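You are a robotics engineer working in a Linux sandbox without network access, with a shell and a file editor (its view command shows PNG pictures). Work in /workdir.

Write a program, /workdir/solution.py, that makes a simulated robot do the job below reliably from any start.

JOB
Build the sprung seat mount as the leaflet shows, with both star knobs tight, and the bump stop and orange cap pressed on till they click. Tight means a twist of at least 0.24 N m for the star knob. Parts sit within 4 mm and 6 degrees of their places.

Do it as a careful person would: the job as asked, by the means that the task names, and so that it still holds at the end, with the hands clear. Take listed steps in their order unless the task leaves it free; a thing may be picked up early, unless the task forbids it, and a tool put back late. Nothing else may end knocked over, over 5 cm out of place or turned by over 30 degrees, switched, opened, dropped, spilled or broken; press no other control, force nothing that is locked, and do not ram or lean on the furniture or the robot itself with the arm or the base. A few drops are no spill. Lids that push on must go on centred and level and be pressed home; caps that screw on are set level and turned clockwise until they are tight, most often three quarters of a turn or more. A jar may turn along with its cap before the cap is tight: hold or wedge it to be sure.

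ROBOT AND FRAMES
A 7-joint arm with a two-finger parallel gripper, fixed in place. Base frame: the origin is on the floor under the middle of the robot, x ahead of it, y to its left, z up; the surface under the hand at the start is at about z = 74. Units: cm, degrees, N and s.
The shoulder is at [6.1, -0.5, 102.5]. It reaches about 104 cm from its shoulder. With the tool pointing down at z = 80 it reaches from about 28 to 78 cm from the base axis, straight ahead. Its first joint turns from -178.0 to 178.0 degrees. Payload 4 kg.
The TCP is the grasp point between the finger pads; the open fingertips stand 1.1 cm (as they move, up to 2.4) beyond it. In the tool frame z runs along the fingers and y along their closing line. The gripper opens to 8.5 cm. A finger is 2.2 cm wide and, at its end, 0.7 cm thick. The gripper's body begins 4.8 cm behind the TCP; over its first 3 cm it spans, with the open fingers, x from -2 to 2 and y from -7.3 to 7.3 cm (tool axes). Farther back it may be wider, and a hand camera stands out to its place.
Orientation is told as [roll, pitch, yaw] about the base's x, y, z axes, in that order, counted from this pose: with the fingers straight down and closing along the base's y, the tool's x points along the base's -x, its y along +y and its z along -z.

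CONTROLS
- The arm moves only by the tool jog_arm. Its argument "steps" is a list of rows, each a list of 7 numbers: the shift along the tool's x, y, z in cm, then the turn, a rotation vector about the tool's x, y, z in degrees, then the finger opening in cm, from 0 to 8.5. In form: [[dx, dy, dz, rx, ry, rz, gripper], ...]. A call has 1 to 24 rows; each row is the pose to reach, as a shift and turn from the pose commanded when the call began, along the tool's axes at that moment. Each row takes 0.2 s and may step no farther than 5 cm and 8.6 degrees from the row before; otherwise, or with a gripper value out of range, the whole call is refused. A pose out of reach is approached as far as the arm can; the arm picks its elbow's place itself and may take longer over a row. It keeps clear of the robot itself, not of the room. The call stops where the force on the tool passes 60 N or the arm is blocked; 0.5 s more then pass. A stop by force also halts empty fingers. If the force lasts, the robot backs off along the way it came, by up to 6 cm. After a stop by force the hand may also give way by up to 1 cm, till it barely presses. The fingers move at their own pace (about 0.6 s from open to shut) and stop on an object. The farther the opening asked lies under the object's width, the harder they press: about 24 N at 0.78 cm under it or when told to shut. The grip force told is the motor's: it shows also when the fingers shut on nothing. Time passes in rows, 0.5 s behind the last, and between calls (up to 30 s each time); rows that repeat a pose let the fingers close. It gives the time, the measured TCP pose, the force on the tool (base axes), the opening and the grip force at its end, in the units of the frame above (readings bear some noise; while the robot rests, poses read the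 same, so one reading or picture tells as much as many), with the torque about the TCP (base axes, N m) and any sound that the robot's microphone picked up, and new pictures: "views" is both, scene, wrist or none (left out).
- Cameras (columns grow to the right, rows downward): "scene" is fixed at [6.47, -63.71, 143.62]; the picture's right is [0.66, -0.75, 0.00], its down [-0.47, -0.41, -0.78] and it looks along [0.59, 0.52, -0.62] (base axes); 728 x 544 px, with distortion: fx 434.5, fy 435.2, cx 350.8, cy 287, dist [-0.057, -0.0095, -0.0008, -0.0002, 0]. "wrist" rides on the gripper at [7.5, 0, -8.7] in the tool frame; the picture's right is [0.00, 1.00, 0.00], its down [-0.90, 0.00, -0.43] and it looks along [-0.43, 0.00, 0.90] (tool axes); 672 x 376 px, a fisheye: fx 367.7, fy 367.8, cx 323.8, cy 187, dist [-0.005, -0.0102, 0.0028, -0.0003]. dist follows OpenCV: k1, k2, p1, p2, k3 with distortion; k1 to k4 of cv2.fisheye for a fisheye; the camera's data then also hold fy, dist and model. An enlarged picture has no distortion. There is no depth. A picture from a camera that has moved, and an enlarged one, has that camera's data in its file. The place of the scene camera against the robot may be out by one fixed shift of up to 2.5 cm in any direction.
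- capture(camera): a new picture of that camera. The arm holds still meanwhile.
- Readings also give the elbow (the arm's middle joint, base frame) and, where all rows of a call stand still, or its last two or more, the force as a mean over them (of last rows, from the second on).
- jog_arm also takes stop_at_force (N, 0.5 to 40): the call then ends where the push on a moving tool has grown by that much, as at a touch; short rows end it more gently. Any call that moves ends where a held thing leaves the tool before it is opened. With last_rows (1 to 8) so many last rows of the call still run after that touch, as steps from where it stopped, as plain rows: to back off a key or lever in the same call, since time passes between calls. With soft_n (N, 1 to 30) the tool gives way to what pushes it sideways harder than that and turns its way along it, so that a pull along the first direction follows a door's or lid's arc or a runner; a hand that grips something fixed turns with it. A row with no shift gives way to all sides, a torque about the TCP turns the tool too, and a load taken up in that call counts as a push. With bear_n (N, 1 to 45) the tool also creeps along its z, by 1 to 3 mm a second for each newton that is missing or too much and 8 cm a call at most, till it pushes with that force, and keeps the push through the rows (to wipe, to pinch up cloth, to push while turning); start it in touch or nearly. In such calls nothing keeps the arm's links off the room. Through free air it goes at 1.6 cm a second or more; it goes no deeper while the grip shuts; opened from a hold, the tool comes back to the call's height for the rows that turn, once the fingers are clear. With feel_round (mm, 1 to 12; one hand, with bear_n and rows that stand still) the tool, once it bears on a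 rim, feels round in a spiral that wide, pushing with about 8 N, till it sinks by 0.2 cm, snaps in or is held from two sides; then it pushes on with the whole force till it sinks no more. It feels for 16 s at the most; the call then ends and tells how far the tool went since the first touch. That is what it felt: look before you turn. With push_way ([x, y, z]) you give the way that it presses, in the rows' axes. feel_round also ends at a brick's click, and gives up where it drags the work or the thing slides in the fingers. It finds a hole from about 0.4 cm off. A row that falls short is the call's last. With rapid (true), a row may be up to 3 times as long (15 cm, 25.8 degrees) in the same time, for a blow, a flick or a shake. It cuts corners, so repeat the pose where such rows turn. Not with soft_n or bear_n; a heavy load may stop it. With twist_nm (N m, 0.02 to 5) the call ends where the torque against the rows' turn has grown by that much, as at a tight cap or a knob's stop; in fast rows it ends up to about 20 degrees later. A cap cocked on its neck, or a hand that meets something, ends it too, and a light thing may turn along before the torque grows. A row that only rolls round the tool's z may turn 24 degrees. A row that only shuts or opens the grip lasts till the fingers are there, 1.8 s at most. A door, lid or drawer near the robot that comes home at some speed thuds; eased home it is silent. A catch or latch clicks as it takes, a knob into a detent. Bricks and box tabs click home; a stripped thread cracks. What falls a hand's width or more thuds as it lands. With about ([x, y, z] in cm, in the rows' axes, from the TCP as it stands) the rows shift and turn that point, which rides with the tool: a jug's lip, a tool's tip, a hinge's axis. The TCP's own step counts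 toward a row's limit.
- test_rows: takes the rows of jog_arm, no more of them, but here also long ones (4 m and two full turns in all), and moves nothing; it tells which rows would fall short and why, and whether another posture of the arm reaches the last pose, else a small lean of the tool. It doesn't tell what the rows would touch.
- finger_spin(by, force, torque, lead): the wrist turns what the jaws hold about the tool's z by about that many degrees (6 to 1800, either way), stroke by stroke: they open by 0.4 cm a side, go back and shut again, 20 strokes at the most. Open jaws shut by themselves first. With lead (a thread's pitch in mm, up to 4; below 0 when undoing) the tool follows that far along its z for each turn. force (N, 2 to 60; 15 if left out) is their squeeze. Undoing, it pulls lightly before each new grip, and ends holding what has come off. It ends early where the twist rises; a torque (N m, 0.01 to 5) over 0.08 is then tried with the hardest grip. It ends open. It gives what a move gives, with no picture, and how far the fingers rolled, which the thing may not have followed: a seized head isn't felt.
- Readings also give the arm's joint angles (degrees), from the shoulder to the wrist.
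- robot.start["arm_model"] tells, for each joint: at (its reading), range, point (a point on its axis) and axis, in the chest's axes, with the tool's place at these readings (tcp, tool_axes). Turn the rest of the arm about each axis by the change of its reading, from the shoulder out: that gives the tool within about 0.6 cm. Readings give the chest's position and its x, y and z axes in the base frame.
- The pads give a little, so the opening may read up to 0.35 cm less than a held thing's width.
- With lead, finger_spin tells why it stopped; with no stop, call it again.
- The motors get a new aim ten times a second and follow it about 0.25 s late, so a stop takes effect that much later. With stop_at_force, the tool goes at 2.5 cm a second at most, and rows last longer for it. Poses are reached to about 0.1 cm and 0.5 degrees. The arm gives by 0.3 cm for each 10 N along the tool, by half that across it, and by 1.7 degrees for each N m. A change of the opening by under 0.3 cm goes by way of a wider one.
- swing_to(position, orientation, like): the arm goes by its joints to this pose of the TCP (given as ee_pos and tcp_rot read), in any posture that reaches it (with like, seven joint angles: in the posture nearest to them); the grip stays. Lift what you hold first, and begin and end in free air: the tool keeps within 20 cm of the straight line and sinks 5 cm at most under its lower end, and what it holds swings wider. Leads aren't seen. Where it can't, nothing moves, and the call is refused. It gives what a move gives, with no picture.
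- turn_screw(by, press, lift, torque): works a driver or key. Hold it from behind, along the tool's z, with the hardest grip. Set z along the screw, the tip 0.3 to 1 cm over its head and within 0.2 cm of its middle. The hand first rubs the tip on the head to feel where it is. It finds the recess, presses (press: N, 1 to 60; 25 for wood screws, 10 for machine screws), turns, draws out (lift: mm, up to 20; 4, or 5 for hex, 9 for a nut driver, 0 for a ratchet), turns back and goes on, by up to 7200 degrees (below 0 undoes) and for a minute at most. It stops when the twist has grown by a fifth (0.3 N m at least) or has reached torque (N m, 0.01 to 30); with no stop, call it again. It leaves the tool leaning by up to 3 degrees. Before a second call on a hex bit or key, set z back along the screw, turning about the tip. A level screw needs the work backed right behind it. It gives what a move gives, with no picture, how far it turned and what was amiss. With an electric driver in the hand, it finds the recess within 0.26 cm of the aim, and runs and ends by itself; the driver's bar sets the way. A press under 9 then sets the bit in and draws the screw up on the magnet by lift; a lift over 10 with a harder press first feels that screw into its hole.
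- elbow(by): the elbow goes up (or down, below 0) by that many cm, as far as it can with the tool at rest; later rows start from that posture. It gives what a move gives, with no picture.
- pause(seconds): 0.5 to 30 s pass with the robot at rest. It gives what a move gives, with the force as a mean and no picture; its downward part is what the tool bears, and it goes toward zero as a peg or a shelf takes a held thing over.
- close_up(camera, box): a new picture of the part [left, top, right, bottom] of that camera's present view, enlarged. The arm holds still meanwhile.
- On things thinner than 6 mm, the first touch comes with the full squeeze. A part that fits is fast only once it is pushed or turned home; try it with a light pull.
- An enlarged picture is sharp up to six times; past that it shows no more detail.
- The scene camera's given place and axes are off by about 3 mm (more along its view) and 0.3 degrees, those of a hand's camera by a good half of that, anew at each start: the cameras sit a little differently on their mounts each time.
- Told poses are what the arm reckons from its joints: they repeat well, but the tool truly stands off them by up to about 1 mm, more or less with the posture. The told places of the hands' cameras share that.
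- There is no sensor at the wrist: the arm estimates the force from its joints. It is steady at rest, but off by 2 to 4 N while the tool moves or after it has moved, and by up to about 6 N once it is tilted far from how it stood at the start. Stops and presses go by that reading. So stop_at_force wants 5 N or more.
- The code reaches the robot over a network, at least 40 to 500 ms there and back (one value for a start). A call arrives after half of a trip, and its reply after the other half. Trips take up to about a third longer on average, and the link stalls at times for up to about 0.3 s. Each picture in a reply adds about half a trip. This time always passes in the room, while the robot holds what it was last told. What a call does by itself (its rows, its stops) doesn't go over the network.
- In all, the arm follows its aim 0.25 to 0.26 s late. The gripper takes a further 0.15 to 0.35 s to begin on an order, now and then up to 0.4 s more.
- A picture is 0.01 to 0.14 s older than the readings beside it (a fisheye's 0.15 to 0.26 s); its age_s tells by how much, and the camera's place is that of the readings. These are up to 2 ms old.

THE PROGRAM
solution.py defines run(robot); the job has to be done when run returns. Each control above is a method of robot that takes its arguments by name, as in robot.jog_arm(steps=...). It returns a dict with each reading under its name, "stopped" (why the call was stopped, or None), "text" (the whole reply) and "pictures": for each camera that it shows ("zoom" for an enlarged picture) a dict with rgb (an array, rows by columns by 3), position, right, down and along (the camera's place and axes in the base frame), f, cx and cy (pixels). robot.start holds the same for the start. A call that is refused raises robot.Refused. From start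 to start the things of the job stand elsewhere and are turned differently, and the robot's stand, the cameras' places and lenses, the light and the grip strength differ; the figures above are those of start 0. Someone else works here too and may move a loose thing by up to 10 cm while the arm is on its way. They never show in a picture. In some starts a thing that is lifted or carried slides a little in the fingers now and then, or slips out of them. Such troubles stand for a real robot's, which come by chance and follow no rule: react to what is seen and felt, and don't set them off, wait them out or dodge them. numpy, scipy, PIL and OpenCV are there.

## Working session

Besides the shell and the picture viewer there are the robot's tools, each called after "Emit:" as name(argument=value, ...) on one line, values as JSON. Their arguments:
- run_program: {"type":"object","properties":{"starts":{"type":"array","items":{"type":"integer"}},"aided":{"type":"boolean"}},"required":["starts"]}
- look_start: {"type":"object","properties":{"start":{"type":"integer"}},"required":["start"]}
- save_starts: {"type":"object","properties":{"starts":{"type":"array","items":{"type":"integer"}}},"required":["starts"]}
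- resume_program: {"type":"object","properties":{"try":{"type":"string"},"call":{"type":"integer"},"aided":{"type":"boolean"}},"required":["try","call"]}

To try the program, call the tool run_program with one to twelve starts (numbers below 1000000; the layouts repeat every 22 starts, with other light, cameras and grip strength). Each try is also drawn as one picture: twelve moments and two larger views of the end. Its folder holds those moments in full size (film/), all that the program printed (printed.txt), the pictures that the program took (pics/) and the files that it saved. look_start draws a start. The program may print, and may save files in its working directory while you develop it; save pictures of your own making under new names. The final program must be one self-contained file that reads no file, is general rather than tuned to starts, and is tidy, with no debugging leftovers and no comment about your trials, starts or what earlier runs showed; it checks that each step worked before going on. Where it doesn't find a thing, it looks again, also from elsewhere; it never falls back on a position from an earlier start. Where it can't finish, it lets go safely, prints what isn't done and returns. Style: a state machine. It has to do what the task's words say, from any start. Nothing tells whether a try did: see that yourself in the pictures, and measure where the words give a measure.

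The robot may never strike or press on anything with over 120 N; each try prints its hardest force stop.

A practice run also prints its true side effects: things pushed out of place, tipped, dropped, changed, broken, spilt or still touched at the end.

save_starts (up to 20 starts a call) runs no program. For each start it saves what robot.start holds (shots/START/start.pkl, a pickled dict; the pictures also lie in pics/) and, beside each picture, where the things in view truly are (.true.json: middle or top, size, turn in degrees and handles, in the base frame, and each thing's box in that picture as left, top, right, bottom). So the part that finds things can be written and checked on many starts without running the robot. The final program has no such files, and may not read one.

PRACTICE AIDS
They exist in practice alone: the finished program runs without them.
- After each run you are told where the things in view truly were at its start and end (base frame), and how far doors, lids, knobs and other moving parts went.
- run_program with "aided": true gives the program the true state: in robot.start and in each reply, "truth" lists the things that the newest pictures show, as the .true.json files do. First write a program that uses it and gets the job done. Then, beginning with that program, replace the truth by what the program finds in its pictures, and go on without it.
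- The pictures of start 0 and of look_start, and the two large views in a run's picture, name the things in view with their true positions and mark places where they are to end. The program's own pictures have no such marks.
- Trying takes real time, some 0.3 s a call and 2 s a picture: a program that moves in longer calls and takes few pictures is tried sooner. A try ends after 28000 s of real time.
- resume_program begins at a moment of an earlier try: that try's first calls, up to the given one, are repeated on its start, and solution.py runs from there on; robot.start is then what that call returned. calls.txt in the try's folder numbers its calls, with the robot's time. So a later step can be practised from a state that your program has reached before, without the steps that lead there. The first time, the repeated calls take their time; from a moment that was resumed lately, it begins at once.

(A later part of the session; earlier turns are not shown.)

```bash
cd /workdir; cat src/a_head.py src/b_shapes.py src/c_parts.py src/d_view.py
```

```text
"""Builds the sprung seat mount of the leaflet with one arm and its hand camera.

Units are cm, degrees and N, in the robot's base frame unless a name says otherwise.
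"""
import copy
import itertools

import cv2
import numpy as np
from scipy import ndimage
from scipy.optimize import least_squares
from scipy.spatial import ConvexHull, cKDTree
from scipy.spatial.transform import Rotation

UP = np.array([0.0, 0.0, 1.0])


# ----------------------------------------------------------------------------- geometry

def unit(v):
    v = np.asarray(v, float)
    return v / np.maximum(np.linalg.norm(v, axis=-1, keepdims=True), 1e-12)


def turn(rotvec):
    """Rotation matrix of a rotation vector in degrees."""
    return Rotation.from_rotvec(np.asarray(rotvec, float), degrees=True).as_matrix()


def turn_z(angle):
    return turn([0.0, 0.0, angle])


def rotvec(matrix):
    return Rotation.from_matrix(matrix).as_rotvec(degrees=True)


def angle_between(a, b):
    return float(np.degrees(np.arctan2(np.linalg.norm(np.cross(a, b)), np.dot(a, b))))


def align(a, b):
    """The smallest rotation that takes direction a to direction b."""
    axis = np.cross(a, b)
    if np.linalg.norm(axis) < 1e-9:
        axis = np.cross(a, [1.0, 0.0, 0.0] if abs(unit(a)[0]) < 0.9 else [0.0, 1.0, 0.0])
    return turn(unit(axis) * angle_between(a, b))


def wrap(angle, period=360.0):
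    return (angle + period / 2) % period - period / 2


def heading(v):
    return float(np.degrees(np.arctan2(v[1], v[0])))


def level(angle):
    """The horizontal unit vector with that heading."""
    return np.array([np.cos(np.radians(angle)), np.sin(np.radians(angle)), 0.0])


def flat_distance(a, b):
    return float(np.hypot(a[0] - b[0], a[1] - b[1]))


class Pose:
    """A rigid placement: position p and axes R (columns)."""

    def __init__(self, p=(0, 0, 0), R=None):
        self.p = np.array(p, float)
        self.R = np.eye(3) if R is None else np.array(R, float)

    def __matmul__(self, other):
        return Pose(self.apply(other.p), self.R @ other.R)

    def inverse(self):
        return Pose(-self.R.T @ self.p, self.R.T)

    def apply(self, points):
        return np.asarray(points, float) @ self.R.T + self.p

    def local(self, points):
        return (np.asarray(points, float) - self.p) @ self.R

    def shifted(self, by):
        return Pose(self.p + by, self.R)

    def raised(self, by):
        return self.shifted(UP * by)

    def turned(self, R, about):
        return Pose(about + R @ (self.p - about), R @ self.R)

    @property
    def axis(self):
        return self.R[:, 2]

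    @property
    def tilt(self):
        return angle_between(self.axis, UP)


# ----------------------------------------------------------------------------- shapes

class Lathe:
    """A turned solid: a profile of (radius, height) corners, bottom first, up the outside.

    lobes = (count, depth) makes it a star. With smooth, only its outline shows as an edge.
    """
    CELL = 0.01

    def __init__(self, profile, at=(0, 0, 0), lobes=(0, 0.0), smooth=False, sides=72):
        self.profile = np.array(profile, float)
        self.at, self.lobes, self.smooth = np.array(at, float), lobes, smooth
        self.radius = self.profile[:, 0].max() * (1 + lobes[1])
        self.low, self.high = self.profile[:, 1].min(), self.profile[:, 1].max()
        phi = np.arange(sides) * 2 * np.pi / sides
        r = self.profile[:, :1] * self.swell(phi)
        z = np.broadcast_to(self.profile[:, 1:], r.shape)
        self.grid = np.stack([r * np.cos(phi), r * np.sin(phi), z], -1) + self.at
        above, beside = np.roll(self.grid, -1, 0), np.roll(self.grid, -1, 1)
        across = np.roll(above, -1, 1)
        self.normals = np.cross(across - self.grid, above - beside)
        self.middles = (self.grid + above + beside + across) / 4
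        half = (self.profile - [0, self.low]) / self.CELL
        both = np.vstack([half, half[::-1] * [-1, 1]])
        self.section = np.zeros((int(half[:, 1].max()) + 5, int(half[:, 0].max()) + 5), np.uint8)
        for outline in (both[:len(half)], both[len(half):]):
            cv2.fillPoly(self.section, [np.round(outline + [0, 2]).astype(np.int32)], 1)
        self.section = cv2.erode(self.section, np.ones((5, 5), np.uint8))

    def swell(self, phi):
        return 1 + self.lobes[1] * np.cos(self.lobes[0] * phi)

    def edges(self, eye):
        """Points and tangents of the rims and outlines that face the eye."""
        front = np.einsum('ijk,ijk->ij', self.normals, eye - self.middles) > 0
        below = np.roll(front, 1, 0)
        rim = (front != below) if self.smooth else (front | below)
        rim &= self.profile[:, :1] > 0.05
        along = np.roll(self.grid, -1, 1) - np.roll(self.grid, 1, 1)
        points, tangents = [self.grid[rim]], [along[rim]]
        outward = (np.roll(self.profile, -1, 0) - self.profile)[:, 1:] > 0
        for i, j in zip(*np.nonzero((front != np.roll(front, 1, 1)) & outward)):
            a, b = self.grid[i, j], self.grid[(i + 1) % len(self.grid), j]
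            count = int(np.linalg.norm(b - a) / 0.14)
            points.append(a + np.outer((np.arange(count) + 0.5) / max(count, 1), b - a))
            tangents.append(np.tile(b - a, (count, 1)))
        return np.vstack(points), np.vstack(tangents)

    def inside(self, points):
        q = points - self.at
        r = np.hypot(q[..., 0], q[..., 1])
        if self.lobes[0]:
            r = r / self.swell(np.arctan2(q[..., 1], q[..., 0]))
        rows = np.clip(np.round((q[..., 2] - self.low) / self.CELL + 2), 0, self.section.shape[0] - 1)
        cols = np.minimum(np.round(r / self.CELL), self.section.shape[1] - 1)
        return self.section[rows.astype(int), cols.astype(int)] > 0

    def bounds(self):
        return (self.at + [-self.radius, -self.radius, self.low],
                self.at + [self.radius, self.radius, self.high])

    def skin(self, gap):
        """Points on the surface, about gap apart."""
        rings = []
        for a, b in zip(self.grid, np.roll(self.grid, -1, 0)):
            count = int(np.ceil(np.linalg.norm(b[0] - a[0]) / gap))
            rings += [a + (b - a) * k / count for k in range(count)]
        step = max(1, min(9, int(self.grid.shape[1] * gap / (2 * np.pi * self.radius))))
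        return np.vstack([ring[::step] for ring in rings])


class Slab:
    """A flat rectangular plate from height 0 up, with round holes (x, y, radius)."""

    def __init__(self, length, width, thickness, holes=()):
        self.half, self.holes = np.array([length / 2, width / 2]), holes
        self.thickness = thickness

    def edges(self, eye):
        corners = np.array([[1, -1], [1, 1], [-1, 1], [-1, -1], [1, -1]]) * self.half
        points, tangents = [], []
        for a, b in zip(corners, corners[1:]):
            count = int(np.linalg.norm(b - a) / 0.3)
            line = a + np.outer((np.arange(count) + 0.5) / count, b - a)
            for z in (0.0, self.thickness):
                points.append(np.c_[line, np.full(count, z)])
                tangents.append(np.tile(np.r_[b - a, 0], (count, 1)))
        phi = np.arange(28) * 2 * np.pi / 28
        ring = np.c_[np.cos(phi), np.sin(phi), 0 * phi]
        for x, y, r in self.holes:
            points.append(ring * r + [x, y, self.thickness if eye[2] > 0 else 0.0])
            tangents.append(np.cross(UP, ring))
        return np.vstack(points), np.vstack(tangents)

    def inside(self, points):
        return ((np.abs(points[..., :2]) < self.half - 0.02).all(-1)
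                & (np.abs(points[..., 2] - self.thickness / 2) < self.thickness / 2 - 0.02))

    def bounds(self):
        return np.r_[-self.half, 0.0], np.r_[self.half, self.thickness]

    def skin(self, gap):
        x, y = (np.linspace(-h, h, int(2 * h / gap) + 2) for h in self.half)
        return np.stack(np.meshgrid(x, y, [0.0, self.thickness]), -1).reshape(-1, 3)


def box_span(low, high, starts, directions):
    """Where along each ray it enters and leaves an upright box."""
    steps = np.where(np.abs(directions) < 1e-9, 1e-9, directions)
    a, b = (low - starts) / steps, (high - starts) / steps
    return np.maximum(np.minimum(a, b).max(-1), 0.0), np.maximum(a, b).min(-1)


class Shape:
    """A rigid thing made of lathes and slabs."""

    def __init__(self, *pieces, gap=0.5):
        self.pieces = pieces
        self.points = np.vstack([piece.skin(gap) for piece in pieces])
        self.hulls = [skin[ConvexHull(skin).vertices] for skin in (piece.skin(0.4) for piece in pieces)]
        self.height = self.points[:, 2].max()
        self.radius = np.hypot(self.points[:, 0], self.points[:, 1]).max()
        self.middle = UP * (self.height + self.points[:, 2].min()) / 2
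        self.span = np.linalg.norm(self.points - self.middle, axis=1).max()

    def outlines(self, pose):
        """The corners of each piece's convex hull, for the shape at this pose."""
        return [pose.apply(hull) for hull in self.hulls]

    def hides(self, points, eye):
        """Which points (own frame) this shape hides from the eye."""
        hidden = np.zeros(len(points), bool)
        directions = unit(eye - points)
        for piece in self.pieces:
            enter, leave = box_span(*piece.bounds(), points, directions)
            hit = np.nonzero((leave > enter + 0.02) & ~hidden)[0]
            share = np.linspace(0.12, 1, 22) ** 2
            t = enter[hit, None] + (leave - enter)[hit, None] * share
            hidden[hit] = piece.inside(points[hit, None] + t[..., None] * directions[hit, None]).any(1)
        return hidden

    def edges(self, eye):
        points, tangents = map(np.vstack, zip(*(piece.edges(eye) for piece in self.pieces)))
        seen = ~self.hides(points, eye)
        return points[seen], unit(tangents[seen])


# ----------------------------------------------------------------------------- the parts

class Kind:
    """A sort of part.

    band: (low, high, width) of the stretch to grip it by; girth: the same for its widest stretch.
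    tilts: how far its axis may stand from upright where it lies. most_lean: how far the hand
    may lean against that axis while it is mounted. reversible: it is the same either way up.
    """

    def __init__(self, name, colour, shape, band, girth=None, tilts=(0, 90), most_lean=50, reversible=False):
        self.name, self.colour, self.shape = name, colour, shape
        self.band, self.girth = band, girth or band
        self.tilts, self.most_lean, self.reversible = tilts, most_lean, reversible


def washer(radius, bore, low, high, edge):
    outside = [(radius - edge, low), (radius, low + edge), (radius, high - edge), (radius - edge, high)]
    return Shape(Lathe([(bore, low + 0.1), (bore + 0.1, low)] + (outside if edge else outside[1:3])
                       + [(bore + 0.1, high), (bore, high - 0.1)]))


def pin(radius, low, high, edge, at=(0, 0, 0)):
    return Lathe([(0, low), (radius, low), (radius, high - edge), (radius - edge, high), (0, high)],
                 at, sides=36)


def post(low, at=(0, 0, 0)):
    return Lathe([(0, low), (0.6, low), (0.6, POST_TOP - 1.35), (0.5, POST_TOP - 1.25),
                  (0.5, POST_TOP - 0.1), (0.4, POST_TOP), (0, POST_TOP)], at, sides=36)


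BASE_THICKNESS, PEG_TOP, POST_TOP, POST_X = 0.8, 1.8, 12.2, 8.0
PLATE_THICKNESS, SPINDLE_TOP = 0.6, 5.2
TRAY_SIZE, TRAY_FLOOR, RIM_HEIGHT, RIM_WIDTH = (31.2, 26.2), 0.4, 1.35, 0.45
LEAFLET_SIZE, LEAFLET_LEAN, LEAFLET_FOOT = (42.0, 30.0), 29.0, 19.0
TABLE = 74.0

SEAT_PROFILE = [(0.675, 0.1), (0.775, 0), (2.5, 0), (2.5, 0.8), (1.435, 0.8), (1.435, 1.6),
                (1.235, 1.8), (0.775, 1.8), (0.675, 1.7)]
SEAT = Kind('spring seat', 'black', Shape(Lathe(SEAT_PROFILE)),
            (0.8, 1.6, 2.87), (0.0, 0.8, 5.0), tilts=(0, 90, 142, 180))
BUSH = Kind('guide bush', 'pale', Shape(Lathe([(r, 1.8 - z) for r, z in SEAT_PROFILE[::-1]])),
            (1.0, 1.8, 5.0), tilts=(0, 38, 90, 180))
SPRING = Kind('coil spring', 'red', Shape(Lathe(
    [(1.6, 0.3), (1.67, 0.12), (1.85, 0.05), (2.02, 0.12), (2.08, 0.3), (2.08, 6.65), (2.02, 6.83),
     (1.85, 6.9), (1.67, 6.83), (1.6, 6.65)], smooth=True)), (4.9, 6.9, 4.2), reversible=True)
BUMP = Kind('bump stop', 'black', Shape(Lathe(
    [(0, 1.0), (0.5, 1.0), (0.5, 0), (1.8, 0), (1.8, 1.8), (1.35, 2.2), (1.55, 2.8), (1.1, 3.2),
     (1.1, 3.7), (0.99, 3.91), (0.8, 4.0), (0, 4.0)])), (0.4, 1.8, 3.6), tilts=(0, 90, 105, 180), most_lean=15)
BUFFER = Kind('rebound buffer', 'yellow', washer(1.5, 0.675, 0, 1.4, 0.1), (0.2, 1.3, 3.0), reversible=True)
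KNOB = Kind('star knob', 'black', Shape(
    Lathe([(0, 1.0), (0.5, 1.0), (0.5, 0), (1.1, 0), (1.1, 1.4), (0, 1.4)]),
    Lathe([(0, 1.3), (1.7, 1.3), (1.78, 1.335), (1.815, 1.42), (1.815, 2.48), (1.78, 2.565), (1.7, 2.6),
           (0, 2.8)], lobes=(6, 0.098), smooth=True, sides=120)),
    (1.4, 2.5, 3.4), tilts=(0, 62, 90, 180), most_lean=8)
RACE = Kind('bearing race', 'pale', washer(2.4, 0.875, 0, 0.8, 0.07), (0.05, 0.75, 4.8), reversible=True)
CAGE = Kind('ball cage', 'yellow', washer(2.4, 0.875, 0.05, 0.85, 0), (0.1, 0.8, 4.75), reversible=True)
FLANGE = Kind('seat flange', 'pale', Shape(Lathe(
    [(0.875, 0.1), (0.975, 0), (4.2, 0), (4.2, 0.5), (1.6, 0.5), (1.6, 1.9), (1.5, 2.0), (0.975, 2.0),
     (0.875, 1.9)])), (0.5, 1.9, 3.2), (0.0, 0.5, 8.4), tilts=(0, 90, 150, 180))
CAP = Kind('orange cap', 'orange',
           Shape(Lathe([(0, 1.0), (0.8, 1.0), (0.8, 0), (1.4, 0), (1.4, 1.3), (0, 1.6)])),
           (0.3, 1.3, 2.8), tilts=(0, 90, 180), most_lean=15)
PLATE = Kind('bridge plate', 'green', Shape(
    Slab(21.0, 5.2, PLATE_THICKNESS, [(POST_X, 0, 0.69), (-POST_X, 0, 0.69)]),
    pin(0.8, PLATE_THICKNESS, SPINDLE_TOP, 0.2)), (1.6, 5.0, 1.6), tilts=(0,), most_lean=35)
ROUND_KINDS = (SEAT, BUMP, SPRING, BUSH, BUFFER, KNOB, RACE, CAGE, FLANGE, CAP)
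FASTENED = (BUMP, KNOB, CAP)

BASE = Shape(Slab(25.0, 11.0, BASE_THICKNESS, [(x, y, 0.4) for x in (11, -11) for y in (4, -4)]),
             post(BASE_THICKNESS, (POST_X, 0, 0)), post(BASE_THICKNESS, (-POST_X, 0, 0)),
             pin(0.5, BASE_THICKNESS, PEG_TOP, 0.15))
TRAY = Shape(Slab(*TRAY_SIZE, 1.15), gap=2.0)


def fingertip(opening):
    """How far the fingertips stand beyond the TCP at this opening."""
    return 1.1 + 1.3 * (np.sqrt(1 - ((opening / 2 - 0.48) / 5.7) ** 2) - 0.75) / 0.25


def hand_boxes(opening):
    """Boxes (low corners, high corners) that enclose the hand, in the tool frame."""
    half, tip = opening / 2, fingertip(opening)
    finger = [((-1.1, half, tip - 1.2), (1.1, half + 0.75, tip)),
              ((-1.1, half, tip - 3.8), (1.1, half + 1.2, tip - 1.2)),
              ((-2.0, half, -6.0), (2.0, half + 3.1, tip - 3.7)),
              ((-2.0, 0.0, -10.0), (2.0, max(half + 3.1, 6.4), -4.8))]
    mirrored = [((a[0], -b[1], a[2]), (b[0], -a[1], b[2])) for a, b in finger]
    body = [((-4.4, -4.4, -36.0), (4.4, 4.4, -7.8)), ((-6.5, -2.0, -13.5), (-3.5, 2.0, -8.0)),
            ((4.0, -1.8, -12.5), (10.5, 1.8, -7.9)), ((3.0, -4.7, -19.0), (8.5, 4.7, -14.0))]
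    boxes = np.array(finger + mirrored + body)
    return boxes[:, 0], boxes[:, 1]


FINGER_BOXES = 8


def box_corners(low, high):
    pick = np.array([[i & 1, i >> 1 & 1, i >> 2] for i in range(8)], bool)
    return np.where(pick, high[..., None, :], low[..., None, :])


# ----------------------------------------------------------------------------- pictures and fits

class View:
    """An enlarged picture of the hand camera, with the camera's corrected place.

    carried: the (shape, pose) of what the fingers hold, if anything, in a list.
    """

    def __init__(self, picture, tool, opening, mount, carried=()):
        self.rgb = picture['rgb']
        self.f, self.centre = picture['f'], np.array([picture['cx'], picture['cy']])
        self.size = np.array(self.rgb.shape[1::-1])
        self.told = Pose(picture['position'], np.c_[picture['right'], picture['down'], picture['along']])
        self.camera = self.told @ mount
        self.tool, self.opening, self.carried = tool, opening, carried
        self.layers = {}

    def shrunk(self, factor):
        small = copy.copy(self)
        small.size = np.round(self.size * min(factor, 1.0)).astype(int)
        small.rgb = cv2.resize(self.rgb, tuple(small.size), interpolation=cv2.INTER_AREA)
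        factor = small.size[0] / self.size[0]
        small.f, small.centre, small.layers = self.f * factor, (self.centre + 0.5) * factor - 0.5, {}
        return small

    def project(self, points):
        q = self.camera.local(points)
        return self.f * q[..., :2] / np.maximum(q[..., 2:], 0.05) + self.centre

    def on_level(self, pixels, z):
        """Where the rays through these pixels meet the level z."""
        q = (np.asarray(pixels, float) - self.centre) / self.f
        rays = np.concatenate([q, np.ones_like(q[..., :1])], -1) @ self.camera.R.T
        return self.camera.p + rays * (z - self.camera.p[2]) / np.minimum(rays[..., 2:], -0.05)

    def scale(self, point):
        """Pixels for each cm at that point."""
        return self.f / max(self.camera.local(point)[2], 1.0)

    def frames(self, pixels, margin=3):
        return ((pixels > margin) & (pixels < self.size - 1 - margin)).all(-1)

    def hidden_by_hand(self, points):
        low, high = (b[:FINGER_BOXES, None] for b in hand_boxes(self.opening))
        starts = self.tool.local(points)
        enter, leave = box_span(low, high, starts, self.tool.local(self.camera.p) - starts)
        return (np.minimum(leave, 1.0) > enter + 0.01).any(0)

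    def silhouette(self, clouds, grow=0):
        """Mask of the convex outlines of these point clouds."""
        mask = np.zeros(self.rgb.shape[:2], np.uint8)
        for cloud in clouds:
            cloud = cloud[self.camera.local(cloud)[:, 2] > 0.5]
            if len(cloud) > 2:
                pixels = np.round(np.clip(self.project(cloud), -8000, 8000)).astype(np.int32)
                cv2.fillConvexPoly(mask, cv2.convexHull(pixels), 1)
        return grown(mask, grow)

    def hand_mask(self):
        corners = box_corners(*hand_boxes(self.opening))[:FINGER_BOXES]
        load = [outline for shape, pose in self.carried for outline in shape.outlines(pose)]
        return self.silhouette([*self.tool.apply(corners), *load], 0.02 * self.f)

    def layer(self, colour, blur):
        """The picture as edges are sought in it, and the strength of its grain."""
        colour = colour if colour in ('red', 'green outline', 'blue outline') else None
        if (colour, blur) not in self.layers:
            image = np.sqrt(255 * (self.rgb.astype(np.float32) + 4))
            if colour:
                red, green, blue = np.moveaxis(np.log(cv2.GaussianBlur(image, (0, 0), 0.8)), -1, 0)
                tint = {'red': red - green - 0.25, 'green outline': green - np.maximum(red, blue),
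                        'blue outline': blue - red}[colour]
                image = np.repeat(np.clip(tint * 400, 0, 60)[..., None], 3, -1)
            image = cv2.GaussianBlur(image, (0, 0), blur)
            slope = np.linalg.norm(image[::4, 1:] - image[::4, :-1], axis=-1)
            self.layers[colour, blur] = image, max(float(np.median(slope)), 0.35 / blur)
        return self.layers[colour, blur]


def grown(mask, by):
    size = 2 * int(round(by)) + 1
    return cv2.dilate(mask.astype(np.uint8), cv2.getStructuringElement(cv2.MORPH_ELLIPSE, (size, size))) > 0


def eroded(mask, by):
    return ~grown(~mask, by)


def sample(image, pixels):
    pixels = pixels.astype(np.float32)
    return cv2.remap(image, pixels[..., 0], pixels[..., 1], cv2.INTER_LINEAR, borderMode=cv2.BORDER_REPLICATE)


class Fit:
    """Fits a shape's edges to one picture.

    spread: how far the pose may be from the guess, as shifts (cm) along and turns (degrees)
    about axes. search: how far (cm) to look for it across the picture. others: (shape, pose)
    pairs that may hide it. Gives pose, support (the share of its edges that the picture
    shows), agreement (the same, or for its outline alone if that is more), seen (the share of
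    it in view) and evidence (edge length shown less length missed).
    """

    def __init__(self, view, shape, guess, spread, search=0.0, axes=None, others=(), colour=None):
        self.view, self.shape, self.colour = view, shape, colour
        self.others = [*others, *(pair for pair in view.carried if pair[0] is not shape)]
        self.pose, self.guess = guess, guess
        self.support = self.agreement = self.seen = self.evidence = 0.0
        self.information = np.zeros((6, 6))
        self.spread = np.r_[spread[:3], np.radians(spread[3:])]
        self.prior = np.kron(np.eye(2), np.eye(3) if axes is None else axes.T) / self.spread[:, None]
        self.scale = view.scale(guess.apply(shape.middle))
        if not self.trace():
            return
        if search:
            self.sweep(search)
        reach = 1.5 if colour in ('green outline', 'blue outline') else 0.3
        window = max(0.9 * min(self.spread[:3].max(), reach) * self.scale, 4.0)
        for step in range(14):
            if step % 3 == 0 and not self.trace():
                return
            self.improve(max(window * 0.75 ** max(step - 2, 0), 2.5))
        if self.trace():
            self.judge()

    def trace(self):
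        """Picks the edge points that should show; False if there are too few."""
        view, eye = self.view, self.view.camera.p
        points, tangents = self.shape.edges(self.pose.local(eye))
        placed = self.pose.apply(points)
        keep = view.frames(view.project(placed)) & ~view.hidden_by_hand(placed)
        for shape, pose in self.others:
            keep &= ~shape.hides(pose.local(placed), pose.local(eye))
        self.points, self.tangents = points[keep], tangents[keep]
        self.seen = float(keep.mean()) if len(keep) else 0.0
        return keep.sum() >= 12

    def projected(self):
        placed = self.pose.apply(self.points)
        pixels = self.view.project(placed)
        along = unit(self.view.project(placed + 0.01 * self.tangents @ self.pose.R.T) - pixels)
        return placed, pixels, along, along[:, ::-1] * [-1, 1]

    def sweep(self, search):
        """Tries shifts on a grid, across the line of sight or along the table."""
        cell = max(1, int(round(search * self.scale / 9)))
        image, grain = self.view.layer(self.colour, max(1.0, 0.6 * cell))
        _, pixels, _, normals = self.projected()
        every = max(1, len(pixels) // 250)
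        pixels, normals = pixels[::every], normals[::every]
        steps = np.arange(-9, 10) * cell
        shifts = np.stack(np.meshgrid(steps, steps), -1).reshape(-1, 2)
        shifts = shifts[np.linalg.norm(shifts, axis=1) <= search * self.scale + cell / 2]
        at = pixels + shifts[:, None]
        slope = np.linalg.norm(sample(image, at + normals * 0.5) - sample(image, at - normals * 0.5), axis=-1)
        best = shifts[np.argmax((slope / (slope + 6 * grain)).mean(1))]
        middle = self.view.camera.local(self.pose.apply(self.shape.middle))
        rate = self.scale * np.c_[np.eye(2), -middle[:2] / middle[2]] @ self.view.camera.R.T
        loose = np.linalg.inv(self.prior[:3, :3].T @ self.prior[:3, :3])
        self.pose = self.pose.shifted(loose @ rate.T @ np.linalg.solve(rate @ loose @ rate.T, best))

    def match(self, window):
        """For each edge point: its offset to the picture's nearest strong edge, and the weight."""
        blur = 1.0 if window < 8 else 2.0
        image, grain = self.view.layer(self.colour, blur)
        placed, pixels, along, normals = self.projected()
        offsets = np.arange(-np.ceil(window / blur) * 2 - 2, np.ceil(window / blur) * 2 + 3) * blur / 2
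        line = pixels[:, None] + normals[:, None] * offsets[:, None]
        strip = sum(sample(image, line + k * along[:, None]) for k in (-1.5, 0, 1.5)) / 3
        slope = np.linalg.norm(strip[:, 2:] - strip[:, :-2], axis=-1) / (blur * grain)
        middle, offsets = slope[:, 1:-1], offsets[2:-2]
        peaks = (middle >= slope[:, 2:]) & (middle > slope[:, :-2]) & (middle > 2.0)
        merit = peaks * middle / (middle + 6) * np.exp(-0.5 * (offsets / (0.7 * window)) ** 2)
        rows, best = np.arange(len(pixels)), merit.argmax(1)
        before, top, after = (slope[rows, best + k] for k in range(3))
        found = offsets[best] + blur / 4 * (before - after) / np.minimum(before - 2 * top + after, -1e-6)
        weight = (merit.max(1) > 0) * np.clip((top - 1.5) / 4, 0, 1)
        return placed, normals, np.where(weight > 0, found, 0.0), weight

    def improve(self, window):
        placed, normals, offset, weight = self.match(window)
        camera, pivot = self.view.camera, self.pose.apply(self.shape.middle)
        q = camera.local(placed)
        slopes = np.c_[normals, -(normals * q[:, :2]).sum(1) / q[:, 2]] * (self.view.f / q[:, 2:])
        slopes = slopes @ camera.R.T
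        jacobian = np.c_[slopes, np.cross(placed - pivot, slopes)]
        away = np.r_[pivot - self.guess.apply(self.shape.middle),
                     np.radians(rotvec(self.pose.R @ self.guess.R.T))]
        stiffness = self.prior.T @ self.prior
        noise = 0.8 * window
        step = np.zeros(6)
        for _ in range(4):
            share = weight / (1 + ((offset - jacobian @ step) / (0.3 * window)) ** 2) / noise ** 2
            self.information = jacobian.T @ (jacobian * share[:, None])
            step = np.linalg.solve(self.information + stiffness,
                                   jacobian.T @ (share * offset) - stiffness @ away)
        self.pose = self.pose.turned(turn(np.degrees(step[3:])), pivot).shifted(step[:3])

    def judge(self):
        slack = max(1.0, (0.1 if self.colour == 'red' else 0.025) * self.scale)
        _, _, offset, weight = self.match(max(2.5, slack))
        self.shown = (np.abs(offset) < slack) * np.minimum(2 * weight, 1)
        pixels = self.projected()[1]
        hull = cv2.convexHull(self.view.project(np.vstack(self.shape.outlines(self.pose))).astype(np.float32))
        outline = np.array([cv2.pointPolygonTest(hull, (x, y), True) < 1.5 for x, y in pixels.tolist()])
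        self.support = float(self.shown.mean())
        self.agreement = max(self.support, 0.9 * self.shown[outline].sum() / max(outline.sum(), 30))
        cells = np.round(pixels / max(3.0, 0.2 * self.scale)).astype(int)
        _, index = np.unique(cells, axis=0, return_inverse=True)
        shown = np.zeros(index.max() + 1)
        np.maximum.at(shown, index.ravel(), self.shown)
        self.evidence = float((shown - 0.5 * (1 - shown)).sum())
```

```bash
cd /workdir; cat src/e_arm.py src/f_control.py src/g_see.py
```

```text
# ----------------------------------------------------------------------------- arm

SHOULDER = np.array([6.0, 0.0, 102.5])
UPPER_ARM, FOREARM, HAND_LENGTH = 42.1, 31.45, 30.95
TOOL_DOWN = np.diag([-1.0, 1.0, -1.0])
FULL_OPENING = 8.5


def azimuth(p):
    return heading(p - SHOULDER)


def reach_of(p):
    return flat_distance(p, SHOULDER)


def around(bearing, reach, z):
    return np.r_[SHOULDER[:2], z] + reach * level(bearing)


def tool_axes(bearing, lean, twist):
    """Tool axes from a lean (about the radial and the tangential axis) and a twist.

    With no twist the camera stands on the side away from the robot.
    """
    return turn_z(bearing) @ turn([lean[0], lean[1], 0.0]) @ turn_z(twist + 180) @ TOOL_DOWN


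def tool_coordinates(pose):
    """Azimuth, reach, height, the two leans and the twist of a tool pose."""
    bearing = azimuth(pose.p)
    R = turn_z(-bearing) @ pose.R
    lean = align(-UP, R[:, 2])
    twist = wrap(heading((lean.T @ R @ TOOL_DOWN)[:, 0]) - 180)
    return np.r_[bearing, reach_of(pose.p), pose.p[2], rotvec(lean)[:2], twist]


def tool_pose(c):
    return Pose(around(*c[:3]), tool_axes(c[0], c[3:5], c[5]))


def joints_for(pose):
    """Joint angles with the elbow up, or None where the wrist is out of reach."""
    wrist = pose.p - HAND_LENGTH * pose.axis - SHOULDER
    far = np.linalg.norm(wrist)
    bend = (far ** 2 - UPPER_ARM ** 2 - FOREARM ** 2) / (2 * UPPER_ARM * FOREARM)
    if abs(bend) > 1:
        return None
    q4 = np.arccos(bend)
    q2 = np.arccos(wrist[2] / far) - np.arctan2(FOREARM * np.sin(q4), UPPER_ARM + FOREARM * bend)
    q1, q2, q4 = heading(wrist), np.degrees(q2), np.degrees(q4)
    M = (turn_z(q1) @ turn([0.0, q2 + q4, 0.0])).T @ pose.R @ turn_z(180)
    q5 = wrap(heading(M[:, 2]), 180)
    M = turn_z(-q5) @ M
    q6 = np.degrees(np.arctan2(M[0, 2], M[2, 2]))
    return np.array([q1, q2, 0.0, q4, -q5, q6, -np.degrees(np.arctan2(M[1, 0], M[1, 1]))])


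def strain(pose):
    """Zero for an easy pose; over 1 it counts as out of reach."""
    q = joints_for(pose)
    if q is None:
        return 1.5 + np.linalg.norm(pose.p - HAND_LENGTH * pose.axis - SHOULDER) / 100
    return max(0.0, (42 - q[3]) / 22, (q[3] - 134) / 8, (8 - q[1]) / 12, (abs(q[5]) - 100) / 12,
               (abs(q[6]) - 125) / 32, (abs(q[4]) - 60) / 25, (abs(q[4]) - abs(q[5]) - 10) / 25)


def eased(c):
    """The same tool coordinates, leaned inward or outward just enough to be easy to reach."""
    best = None
    for extra in sorted(range(-45, 31, 3), key=abs):
        trial = c + [0, 0, 0, 0, extra, 0]
        value = strain(tool_pose(trial * [1, 1, 1, 1, 1, 0]))
        if best is None or value < best[0]:
            best = value, trial
        if value < 0.35:
            break
    return best[1]


CAMERA_IN_TOOL = Pose([7.5, 0.0, -8.7], np.c_[[0, 1, 0], [-0.9026, 0, -0.4305], [-0.4305, 0, 0.9026]])
FISHEYE_F, FISHEYE_CENTRE, FISHEYE_SIZE = 367.7, np.array([323.8, 187.0]), np.array([672, 376])
WIDE = (74, 0, 574, 376)
STIFFNESS = 28.0


def between(a, b, share):
    return Pose(a.p + (b.p - a.p) * share, turn(rotvec(b.R @ a.R.T) * share) @ a.R)


def apart(a, b):
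    return np.linalg.norm(b.p - a.p) > 0.02 or np.linalg.norm(rotvec(b.R @ a.R.T)) > 0.1


def straight(a, b, step=4.6):
    """Poses on the straight way from a to b, no farther apart than one row may go."""
    count = int(np.ceil(max(np.linalg.norm(b.p - a.p) / step, np.linalg.norm(rotvec(b.R @ a.R.T)) / 8, 1)))
    return [between(a, b, (k + 1) / count) for k in range(count)]


class Lost(Exception):
    """The part has left the fingers."""


class Blocked(Exception):
    """A move through what should be free air was stopped."""


class Arm:
    """The robot's controls in terms of poses.

    pose is measured and aim is commanded. load is the Thing in the fingers, in the tool frame.
    mount corrects the hand camera's told place.
    """

    def __init__(self, robot):
        self.robot = robot
        self.mount, self.load, self.sounds, self.idle_force = Pose(), None, '', 0.0
        self.read(robot.start)
        self.aim, self.grip = self.pose, min(self.opening, FULL_OPENING)

    def read(self, reply):
        self.reply = reply
        axes = Rotation.from_euler('xyz', reply['tcp_rot'], degrees=True).as_matrix() @ TOOL_DOWN
        self.pose = Pose(reply['ee_pos'], axes)
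        self.joints = np.array(reply['joint angles'])
        self.opening, self.squeeze = reply['opening'], reply['grasp_force']
        self.force = np.array(reply.get('mean force', reply['contact_force']))
        self.stopped = reply['stopped']
        self.sounds += str(reply.get('heard', ''))

    def call(self, control, **arguments):
        """Runs a control that decides by itself where the tool ends."""
        self.read(getattr(self.robot, control)(**arguments))
        self.aim = self.pose

    @property
    def part(self):
        """The pose of the load."""
        return self.pose @ self.load.pose

    @property
    def push(self):
        return self.force[2] - self.idle_force

    @property
    def clicked(self):
        return 'snap' in self.sounds or 'click' in self.sounds

    # ---- moving

    def follow(self, poses, free=False, **options):
        """Runs through the poses; False if the call was stopped. free: nothing is to be touched."""
        for first in range(0, len(poses), 24):
            start, stretch = self.aim, poses[first:first + 24]
            rows = [[*start.local(q.p), *rotvec(start.R.T @ q.R), self.grip] for q in stretch]
            self.read(self.robot.jog_arm(steps=np.array(rows).tolist(), **options))
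            self.track(start, stretch[-1], free, 'bear_n' in options)
            self.check_load()
            if self.stopped and free:
                raise Blocked(self.stopped)
            if self.stopped:
                return False
        return True

    def track(self, start, end, free, bearing):
        """Works out the pose that the robot now holds as its aim."""
        self.aim, way = end, end.p - start.p
        if self.stopped or bearing:
            along = end.axis if bearing else unit(way)
            self.aim = end.shifted(along * (along @ (self.pose.p - end.p)))
        astray = np.linalg.norm(self.pose.p - self.aim.p) > (0.5 if free else 2.5)
        if astray or angle_between(self.pose.R[:, 0], self.aim.R[:, 0]) > 4 or (free and self.stopped):
            self.aim = self.pose
        elif free:
            self.aim = between(self.aim, self.pose, min(1.0, 0.3 + np.linalg.norm(way) / 40))

    def check_load(self):
        if self.load is not None and (self.squeeze < 4 or self.opening < self.grip + 0.12):
            self.read(self.robot.pause(seconds=0.6))
            if self.squeeze < 4 or self.opening < self.grip + 0.12:
                self.load, self.aim = None, self.pose
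                raise Lost()

    def line(self, goal, hold=0, step=4.6, **options):
        return self.follow(straight(self.aim, goal, step) + [goal] * hold, **options)

    def feel_to(self, goal, step=4.6, force=10, hold=0):
        """Goes there slowly; False if it touched something on the way."""
        return self.line(goal, hold, step, stop_at_force=force)

    def true_up(self, goal):
        """Makes up for it if the tool has ended beside the goal, and takes the force as zero."""
        error = goal.p - self.pose.p
        if 0.11 < np.linalg.norm(error[:2]) < 0.6:
            self.follow([self.aim.shifted(0.8 * error)] * 2)
        self.idle_force = self.force[2]

    def ease_off(self):
        """Takes the push off the tool."""
        for _ in range(3):
            if self.push > 3.5:
                self.line(self.aim.raised((self.push - 1.0) / STIFFNESS), hold=2)
        self.aim = self.aim.raised(self.pose.p[2] - self.aim.p[2])

    def press(self, force):
        """Pushes down bit by bit, till something clicks or up to this force."""
        for _ in range(16):
            if not self.clicked and self.push < force:
                self.line(self.aim.raised(-0.2), hold=2)

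    def feel_round(self, force):
        """Lets the load find its pin, and pushes it on with this force."""
        self.follow([self.aim] * 2, bear_n=force, feel_round=5, push_way=(-UP @ self.aim.R).tolist())
        self.aim = self.pose
        self.ease_off()

        self.grip = float(np.clip(opening, 0.0, FULL_OPENING))
        self.follow([self.aim])

    def let_go(self, opening):
        self.load = None
        self.set_grip(opening)

    def arcs(self, stops):
        """Poses on a way by these stops, round the first joint, that does not wind the wrist up."""
        marks = [tool_coordinates(stop) for stop in stops]
        marks[0][5] = self.joints[6] + wrap(marks[0][5] - self.joints[6])
        way = []
        for a, b in zip(marks, marks[1:]):
            count = len(straight(tool_pose(a), tool_pose(b)))
            while True:
                poses = [tool_pose(a + (b - a) * k / count) for k in range(count + 1)]
                if all(len(straight(p, q)) == 1 for p, q in zip(poses, poses[1:])):
                    break
                count += 1 + count // 12
            way += poses[1:]
        return way

    def swing(self, goal):
        """Goes there by the joints, into the posture with the elbow up."""
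        orientation = Rotation.from_matrix(goal.R @ TOOL_DOWN).as_euler('xyz', degrees=True)
        self.call('swing_to', position=goal.p.tolist(), orientation=orientation.tolist(),
                  like=joints_for(goal).tolist())
        self.check_load()

    # ---- looking

    def picture(self, box=WIDE):
        reply = self.robot.close_up(camera='wrist', box=[int(round(edge)) for edge in box])
        carried = [] if self.load is None else [(self.load.shape, self.part)]
        return View(reply['pictures']['zoom'], self.pose, self.opening, self.mount, carried)

    def look_at(self, points, margin=1.0):
        """An enlarged picture that takes in these points, with a margin in cm."""
        q = (self.pose @ CAMERA_IN_TOOL).local(points)
        off_axis = np.arctan2(np.hypot(q[:, 0], q[:, 1]), q[:, 2])
        pixels = FISHEYE_CENTRE + FISHEYE_F * off_axis[:, None] * unit(q[:, :2])
        spare = FISHEYE_F * margin / np.linalg.norm(q, axis=1).mean()
        low, high = pixels.min(0), pixels.max(0)
        middle = np.clip((low + high) / 2, 40, FISHEYE_SIZE - 40)
        half = np.clip((high - low).max() / 2 + spare, 56, 280)
        half = np.minimum(half, np.minimum(middle, FISHEYE_SIZE - middle))
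        return self.picture([*(middle - half), *(middle + half)])


# ----------------------------------------------------------------------------- finding things

def log_colours(rgb):
    """Red against green, blue against green, and brightness, as logarithms."""
    image = np.log(cv2.GaussianBlur(rgb.astype(np.float32), (0, 0), 0.7) + 4)
    return np.stack([image[..., 0] - image[..., 1], image[..., 2] - image[..., 1], image[..., 1]], -1)


def wood_colour(views):
    """The table top's colour in this light; all other colours are judged against it."""
    colours = np.vstack([log_colours(view.rgb)[::4, ::4].reshape(-1, 3) for view in views])
    red, blue = colours[:, 0], colours[:, 1]
    woody = (red > 0.08) & (red < 0.5) & (blue > -0.7) & (red - blue > 0.4)
    return np.median(colours[woody], 0) if woody.any() else None


class Scan:
    """One picture, shrunk to so many pixels a cm and sorted into masks by colour."""

    def __init__(self, view, wood, scale=10):
        self.full = view
        self.view = view.shrunk(scale / view.scale(view.on_level(view.size / 2, TABLE)))
        red, blue, light = np.moveaxis(log_colours(self.view.rgb) - wood, -1, 0)
        self.seen = ~self.view.hand_mask()
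        masks = {'wood': (np.abs(red) < 0.1) & (np.abs(blue) < 0.14),
                 'blue': (red < -0.3) & (blue > 0.6),
                 'green': (red < -0.36) & (blue < 0.35),
                 'red': (red > 0.25) & (blue > -0.08),
                 'orange': (red > 0.18) & (blue < -0.14),
                 'yellow': (red > -0.33) & (red < 0.16) & (blue < np.where(red < -0.1, 0.08, -0.15))}
        grounds = np.concatenate([light[masks[name] & self.seen] + darker
                                  for name, darker in (('wood', 0.0), ('blue', 0.34), ('green', 0.25))])
        light = light - (np.median(grounds) if len(grounds) > 100 else 0.0)
        neutral = (red > -0.4) & (red < -0.09) & (blue > 0.18) & (blue < 0.62) & ~masks['green']
        masks.update(black=neutral & (light < -0.62), pale=neutral & (light >= -0.62),
                     table=masks['wood'] & (light > -0.45))
        self.masks = {name: mask & self.seen for name, mask in masks.items()}

    def at(self, mask, points):
        """The mask's values where these points appear; False outside the picture."""
        pixels = self.view.project(points)
        cols, rows = np.moveaxis(np.clip(np.round(pixels), 0, self.view.size - 1).astype(int), -1, 0)
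        return mask[rows, cols] & self.view.frames(pixels, 0)

    def patches(self, colour, allowed):
        """The solid patches of one colour, with their holes filled."""
        mask = self.masks[colour] & allowed
        if colour in ('red', 'yellow'):
            mask = eroded(grown(mask, 3), 3)
        holes, count = ndimage.label(~mask)
        mask |= (np.bincount(holes.ravel(), minlength=count + 1) < 1200)[holes]
        return grown(eroded(mask, 3), 3)


class Overhead:
    """The colours of several scans, as a map of one level seen from above."""
    CELL = 0.5
    CORNER, CELLS = np.array([-25.0, -95.0]), (290, 400)

    def __init__(self, scans, z):
        self.scans, self.z = scans, z
        self.points = self.place(np.moveaxis(np.indices(self.CELLS), 0, -1))
        self.looks = sum(scan.at(scan.seen, self.points).astype(int) for scan in scans)

    def place(self, cells):
        flat = self.CORNER + np.asarray(cells) * self.CELL
        return np.concatenate([flat, np.full_like(flat[..., :1], self.z)], -1)

    def share(self, *colours):
        votes = sum(scan.at(scan.masks[colour], self.points).astype(np.float32)
                    for scan in self.scans for colour in colours)
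        return votes / np.maximum(self.looks, 1).astype(np.float32)

    def covered(self, pose, size):
        return (np.abs(pose.local(self.points)[..., :2]) < np.array(size) / 2).all(-1)

    def rectangle(self, inside, outside, size, yaws=range(0, 180, 3), open_back=False):
        """The pose of the rectangle that best parts inside from outside, and how well it is filled."""
        reach = int(np.hypot(*size) / 2 / self.CELL) + 5
        offsets = (np.moveaxis(np.indices((2 * reach + 1,) * 2), 0, -1) - reach) * self.CELL
        field = (inside - outside).astype(np.float32)
        best = (-np.inf, None)
        for yaw in yaws:
            local = offsets @ turn_z(yaw)[:2, :2]
            beyond = (np.abs(local) - np.array(size) / 2).max(-1)
            border = (beyond >= 0) & (beyond < 1.5) & ~(open_back & (local[..., 1] > size[1] / 2))
            score = cv2.filter2D(field, -1, (beyond < 0).astype(np.float32) - border)
            cell = np.unravel_index(score.argmax(), score.shape)
            if score[cell] > best[0]:
                best = score[cell], Pose([*self.place(cell)[:2], TABLE], turn_z(yaw))
        return best[1], float(field[self.covered(best[1], size)].mean())


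class Thing:
    """A loose part. With no kind, it is something in the way that was not recognised."""

    def __init__(self, kind, pose, score=0.0, shape=None, colour=None):
        self.kind, self.pose, self.score = kind, pose, score
        self.shape, self.colour = shape or kind.shape, colour or kind.colour
        self.detail = self.failures = 0.0

    @property
    def middle(self):
        return self.pose.apply(self.shape.middle)

    @property
    def points(self):
        return self.pose.apply(self.shape.points)


def overlap(view, mask, known, outlines):
    """How well a silhouette agrees with a mask where the picture is known: 0 to 1."""
    pixels = view.project(np.vstack(outlines))
    low = np.clip(pixels.min(0).astype(int) - 9, 0, view.size - 1)
    high = np.clip(pixels.max(0).astype(int) + 10, low + 1, view.size)
    crop = np.s_[low[1]:high[1], low[0]:high[0]]
    body = np.zeros(high[::-1] - low[::-1], np.uint8)
    for outline in outlines:
        corners = np.round(np.clip(view.project(outline) - low, -2000, 2000) * 8).astype(np.int32)
        cv2.fillConvexPoly(body, cv2.convexHull(corners), 1, shift=3)
    body = body > 0
    either = (body | (grown(body, 7) & mask[crop])) & known[crop]
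    return float((body & mask[crop] & known[crop]).sum() / max(either.sum(), 0.6 * body.sum(), 1))


def resting_poses(kind, view, pixel, floor):
    """The ways a part of this kind may lie on the floor so that its middle shows at the pixel."""
    spins = (0, 20, 40) if kind is KNOB else (0,)
    for tilt in kind.tilts:
        for yaw in (0,) if tilt % 180 == 0 else range(0, 180 if kind.reversible else 360, 15):
            for spin in spins:
                R = turn_z(yaw) @ turn([0, tilt, 0]) @ turn_z(spin)
                hull = np.vstack(kind.shape.hulls) @ R.T
                height = (hull[:, 2].max() - hull[:, 2].min()) / 2
                middle = view.on_level(pixel, floor + height)
                pose = Pose(middle - (hull.max(0) + hull.min(0)) / 2, R)
                outline = cv2.moments(cv2.convexHull(view.project(hull + pose.p).astype(np.float32)))
                centre = np.array([outline['m10'], outline['m01']]) / max(outline['m00'], 1e-6)
                yield pose.shifted(middle - view.on_level(centre, floor + height))


def recognise(scan, colour, mask, known, seeds, floors, others):
    """The part that best explains the patch round these seed pixels, or None."""
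    guesses = []
    for kind in (kind for kind in ROUND_KINDS if kind.colour == colour):
        for floor in floors:
            for seed in seeds:
                guesses += [(overlap(scan.view, mask, known, kind.shape.outlines(pose)), kind, pose)
                            for pose in resting_poses(kind, scan.view, seed, floor)]
    guesses.sort(key=lambda guess: -guess[0])
    best, tried = None, []
    for match, kind, pose in guesses:
        flat = round(pose.tilt) % 180 == 0
        if match < max(0.4, guesses[0][0] - (0.25 if flat else 0.1)):
            continue
        if any(kind is k and angle_between(pose.axis, p.axis) < 25 and np.linalg.norm(pose.p - p.p) < 0.8
               for k, p in tried) or (not flat and len(tried) > 12):
            continue
        tried.append((kind, pose))
        fit = Fit(scan.full, kind.shape, pose, [0.4, 0.4, 0.1, *[0.5 if flat else 6] * 2, 20], 0.9,
                  others=others, colour=colour)
        propped = Fit(scan.full, kind.shape, fit.pose, [0.4, 0.4, 0.3, 8, 8, 20], others=others, colour=colour)
        if propped.evidence > fit.evidence + 0.08 * abs(fit.evidence) + 4:
            fit = propped
        score = (overlap(scan.view, mask, known, kind.shape.outlines(fit.pose)) + 0.6 * fit.support
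                 + 0.002 * fit.evidence + (0.08 if fit.pose.tilt < 15 else 0.0))
        if best is None or score > best.score:
            best = Thing(kind, fit.pose, score)
    return best


def fit_plate(view, guess, others):
    """The bridge plate near the guess, however it is propped up."""
    rough = Fit(view, Shape(PLATE.shape.pieces[0]), guess, [1.5, 1.5, 0.8, 1, 8, 8], 1.5, guess.R, others,
                'green outline').pose
    fits = [Fit(view, PLATE.shape, rough.turned(turn(rough.R[:, 0] * roll), rough.p), [0.4, 0.4, 0.4, 6, 3, 2],
                0.5, rough.R, others) for roll in (0, -8, 8, -16, 16, -24, 24)]
    return max(fits, key=lambda fit: fit.evidence)
```

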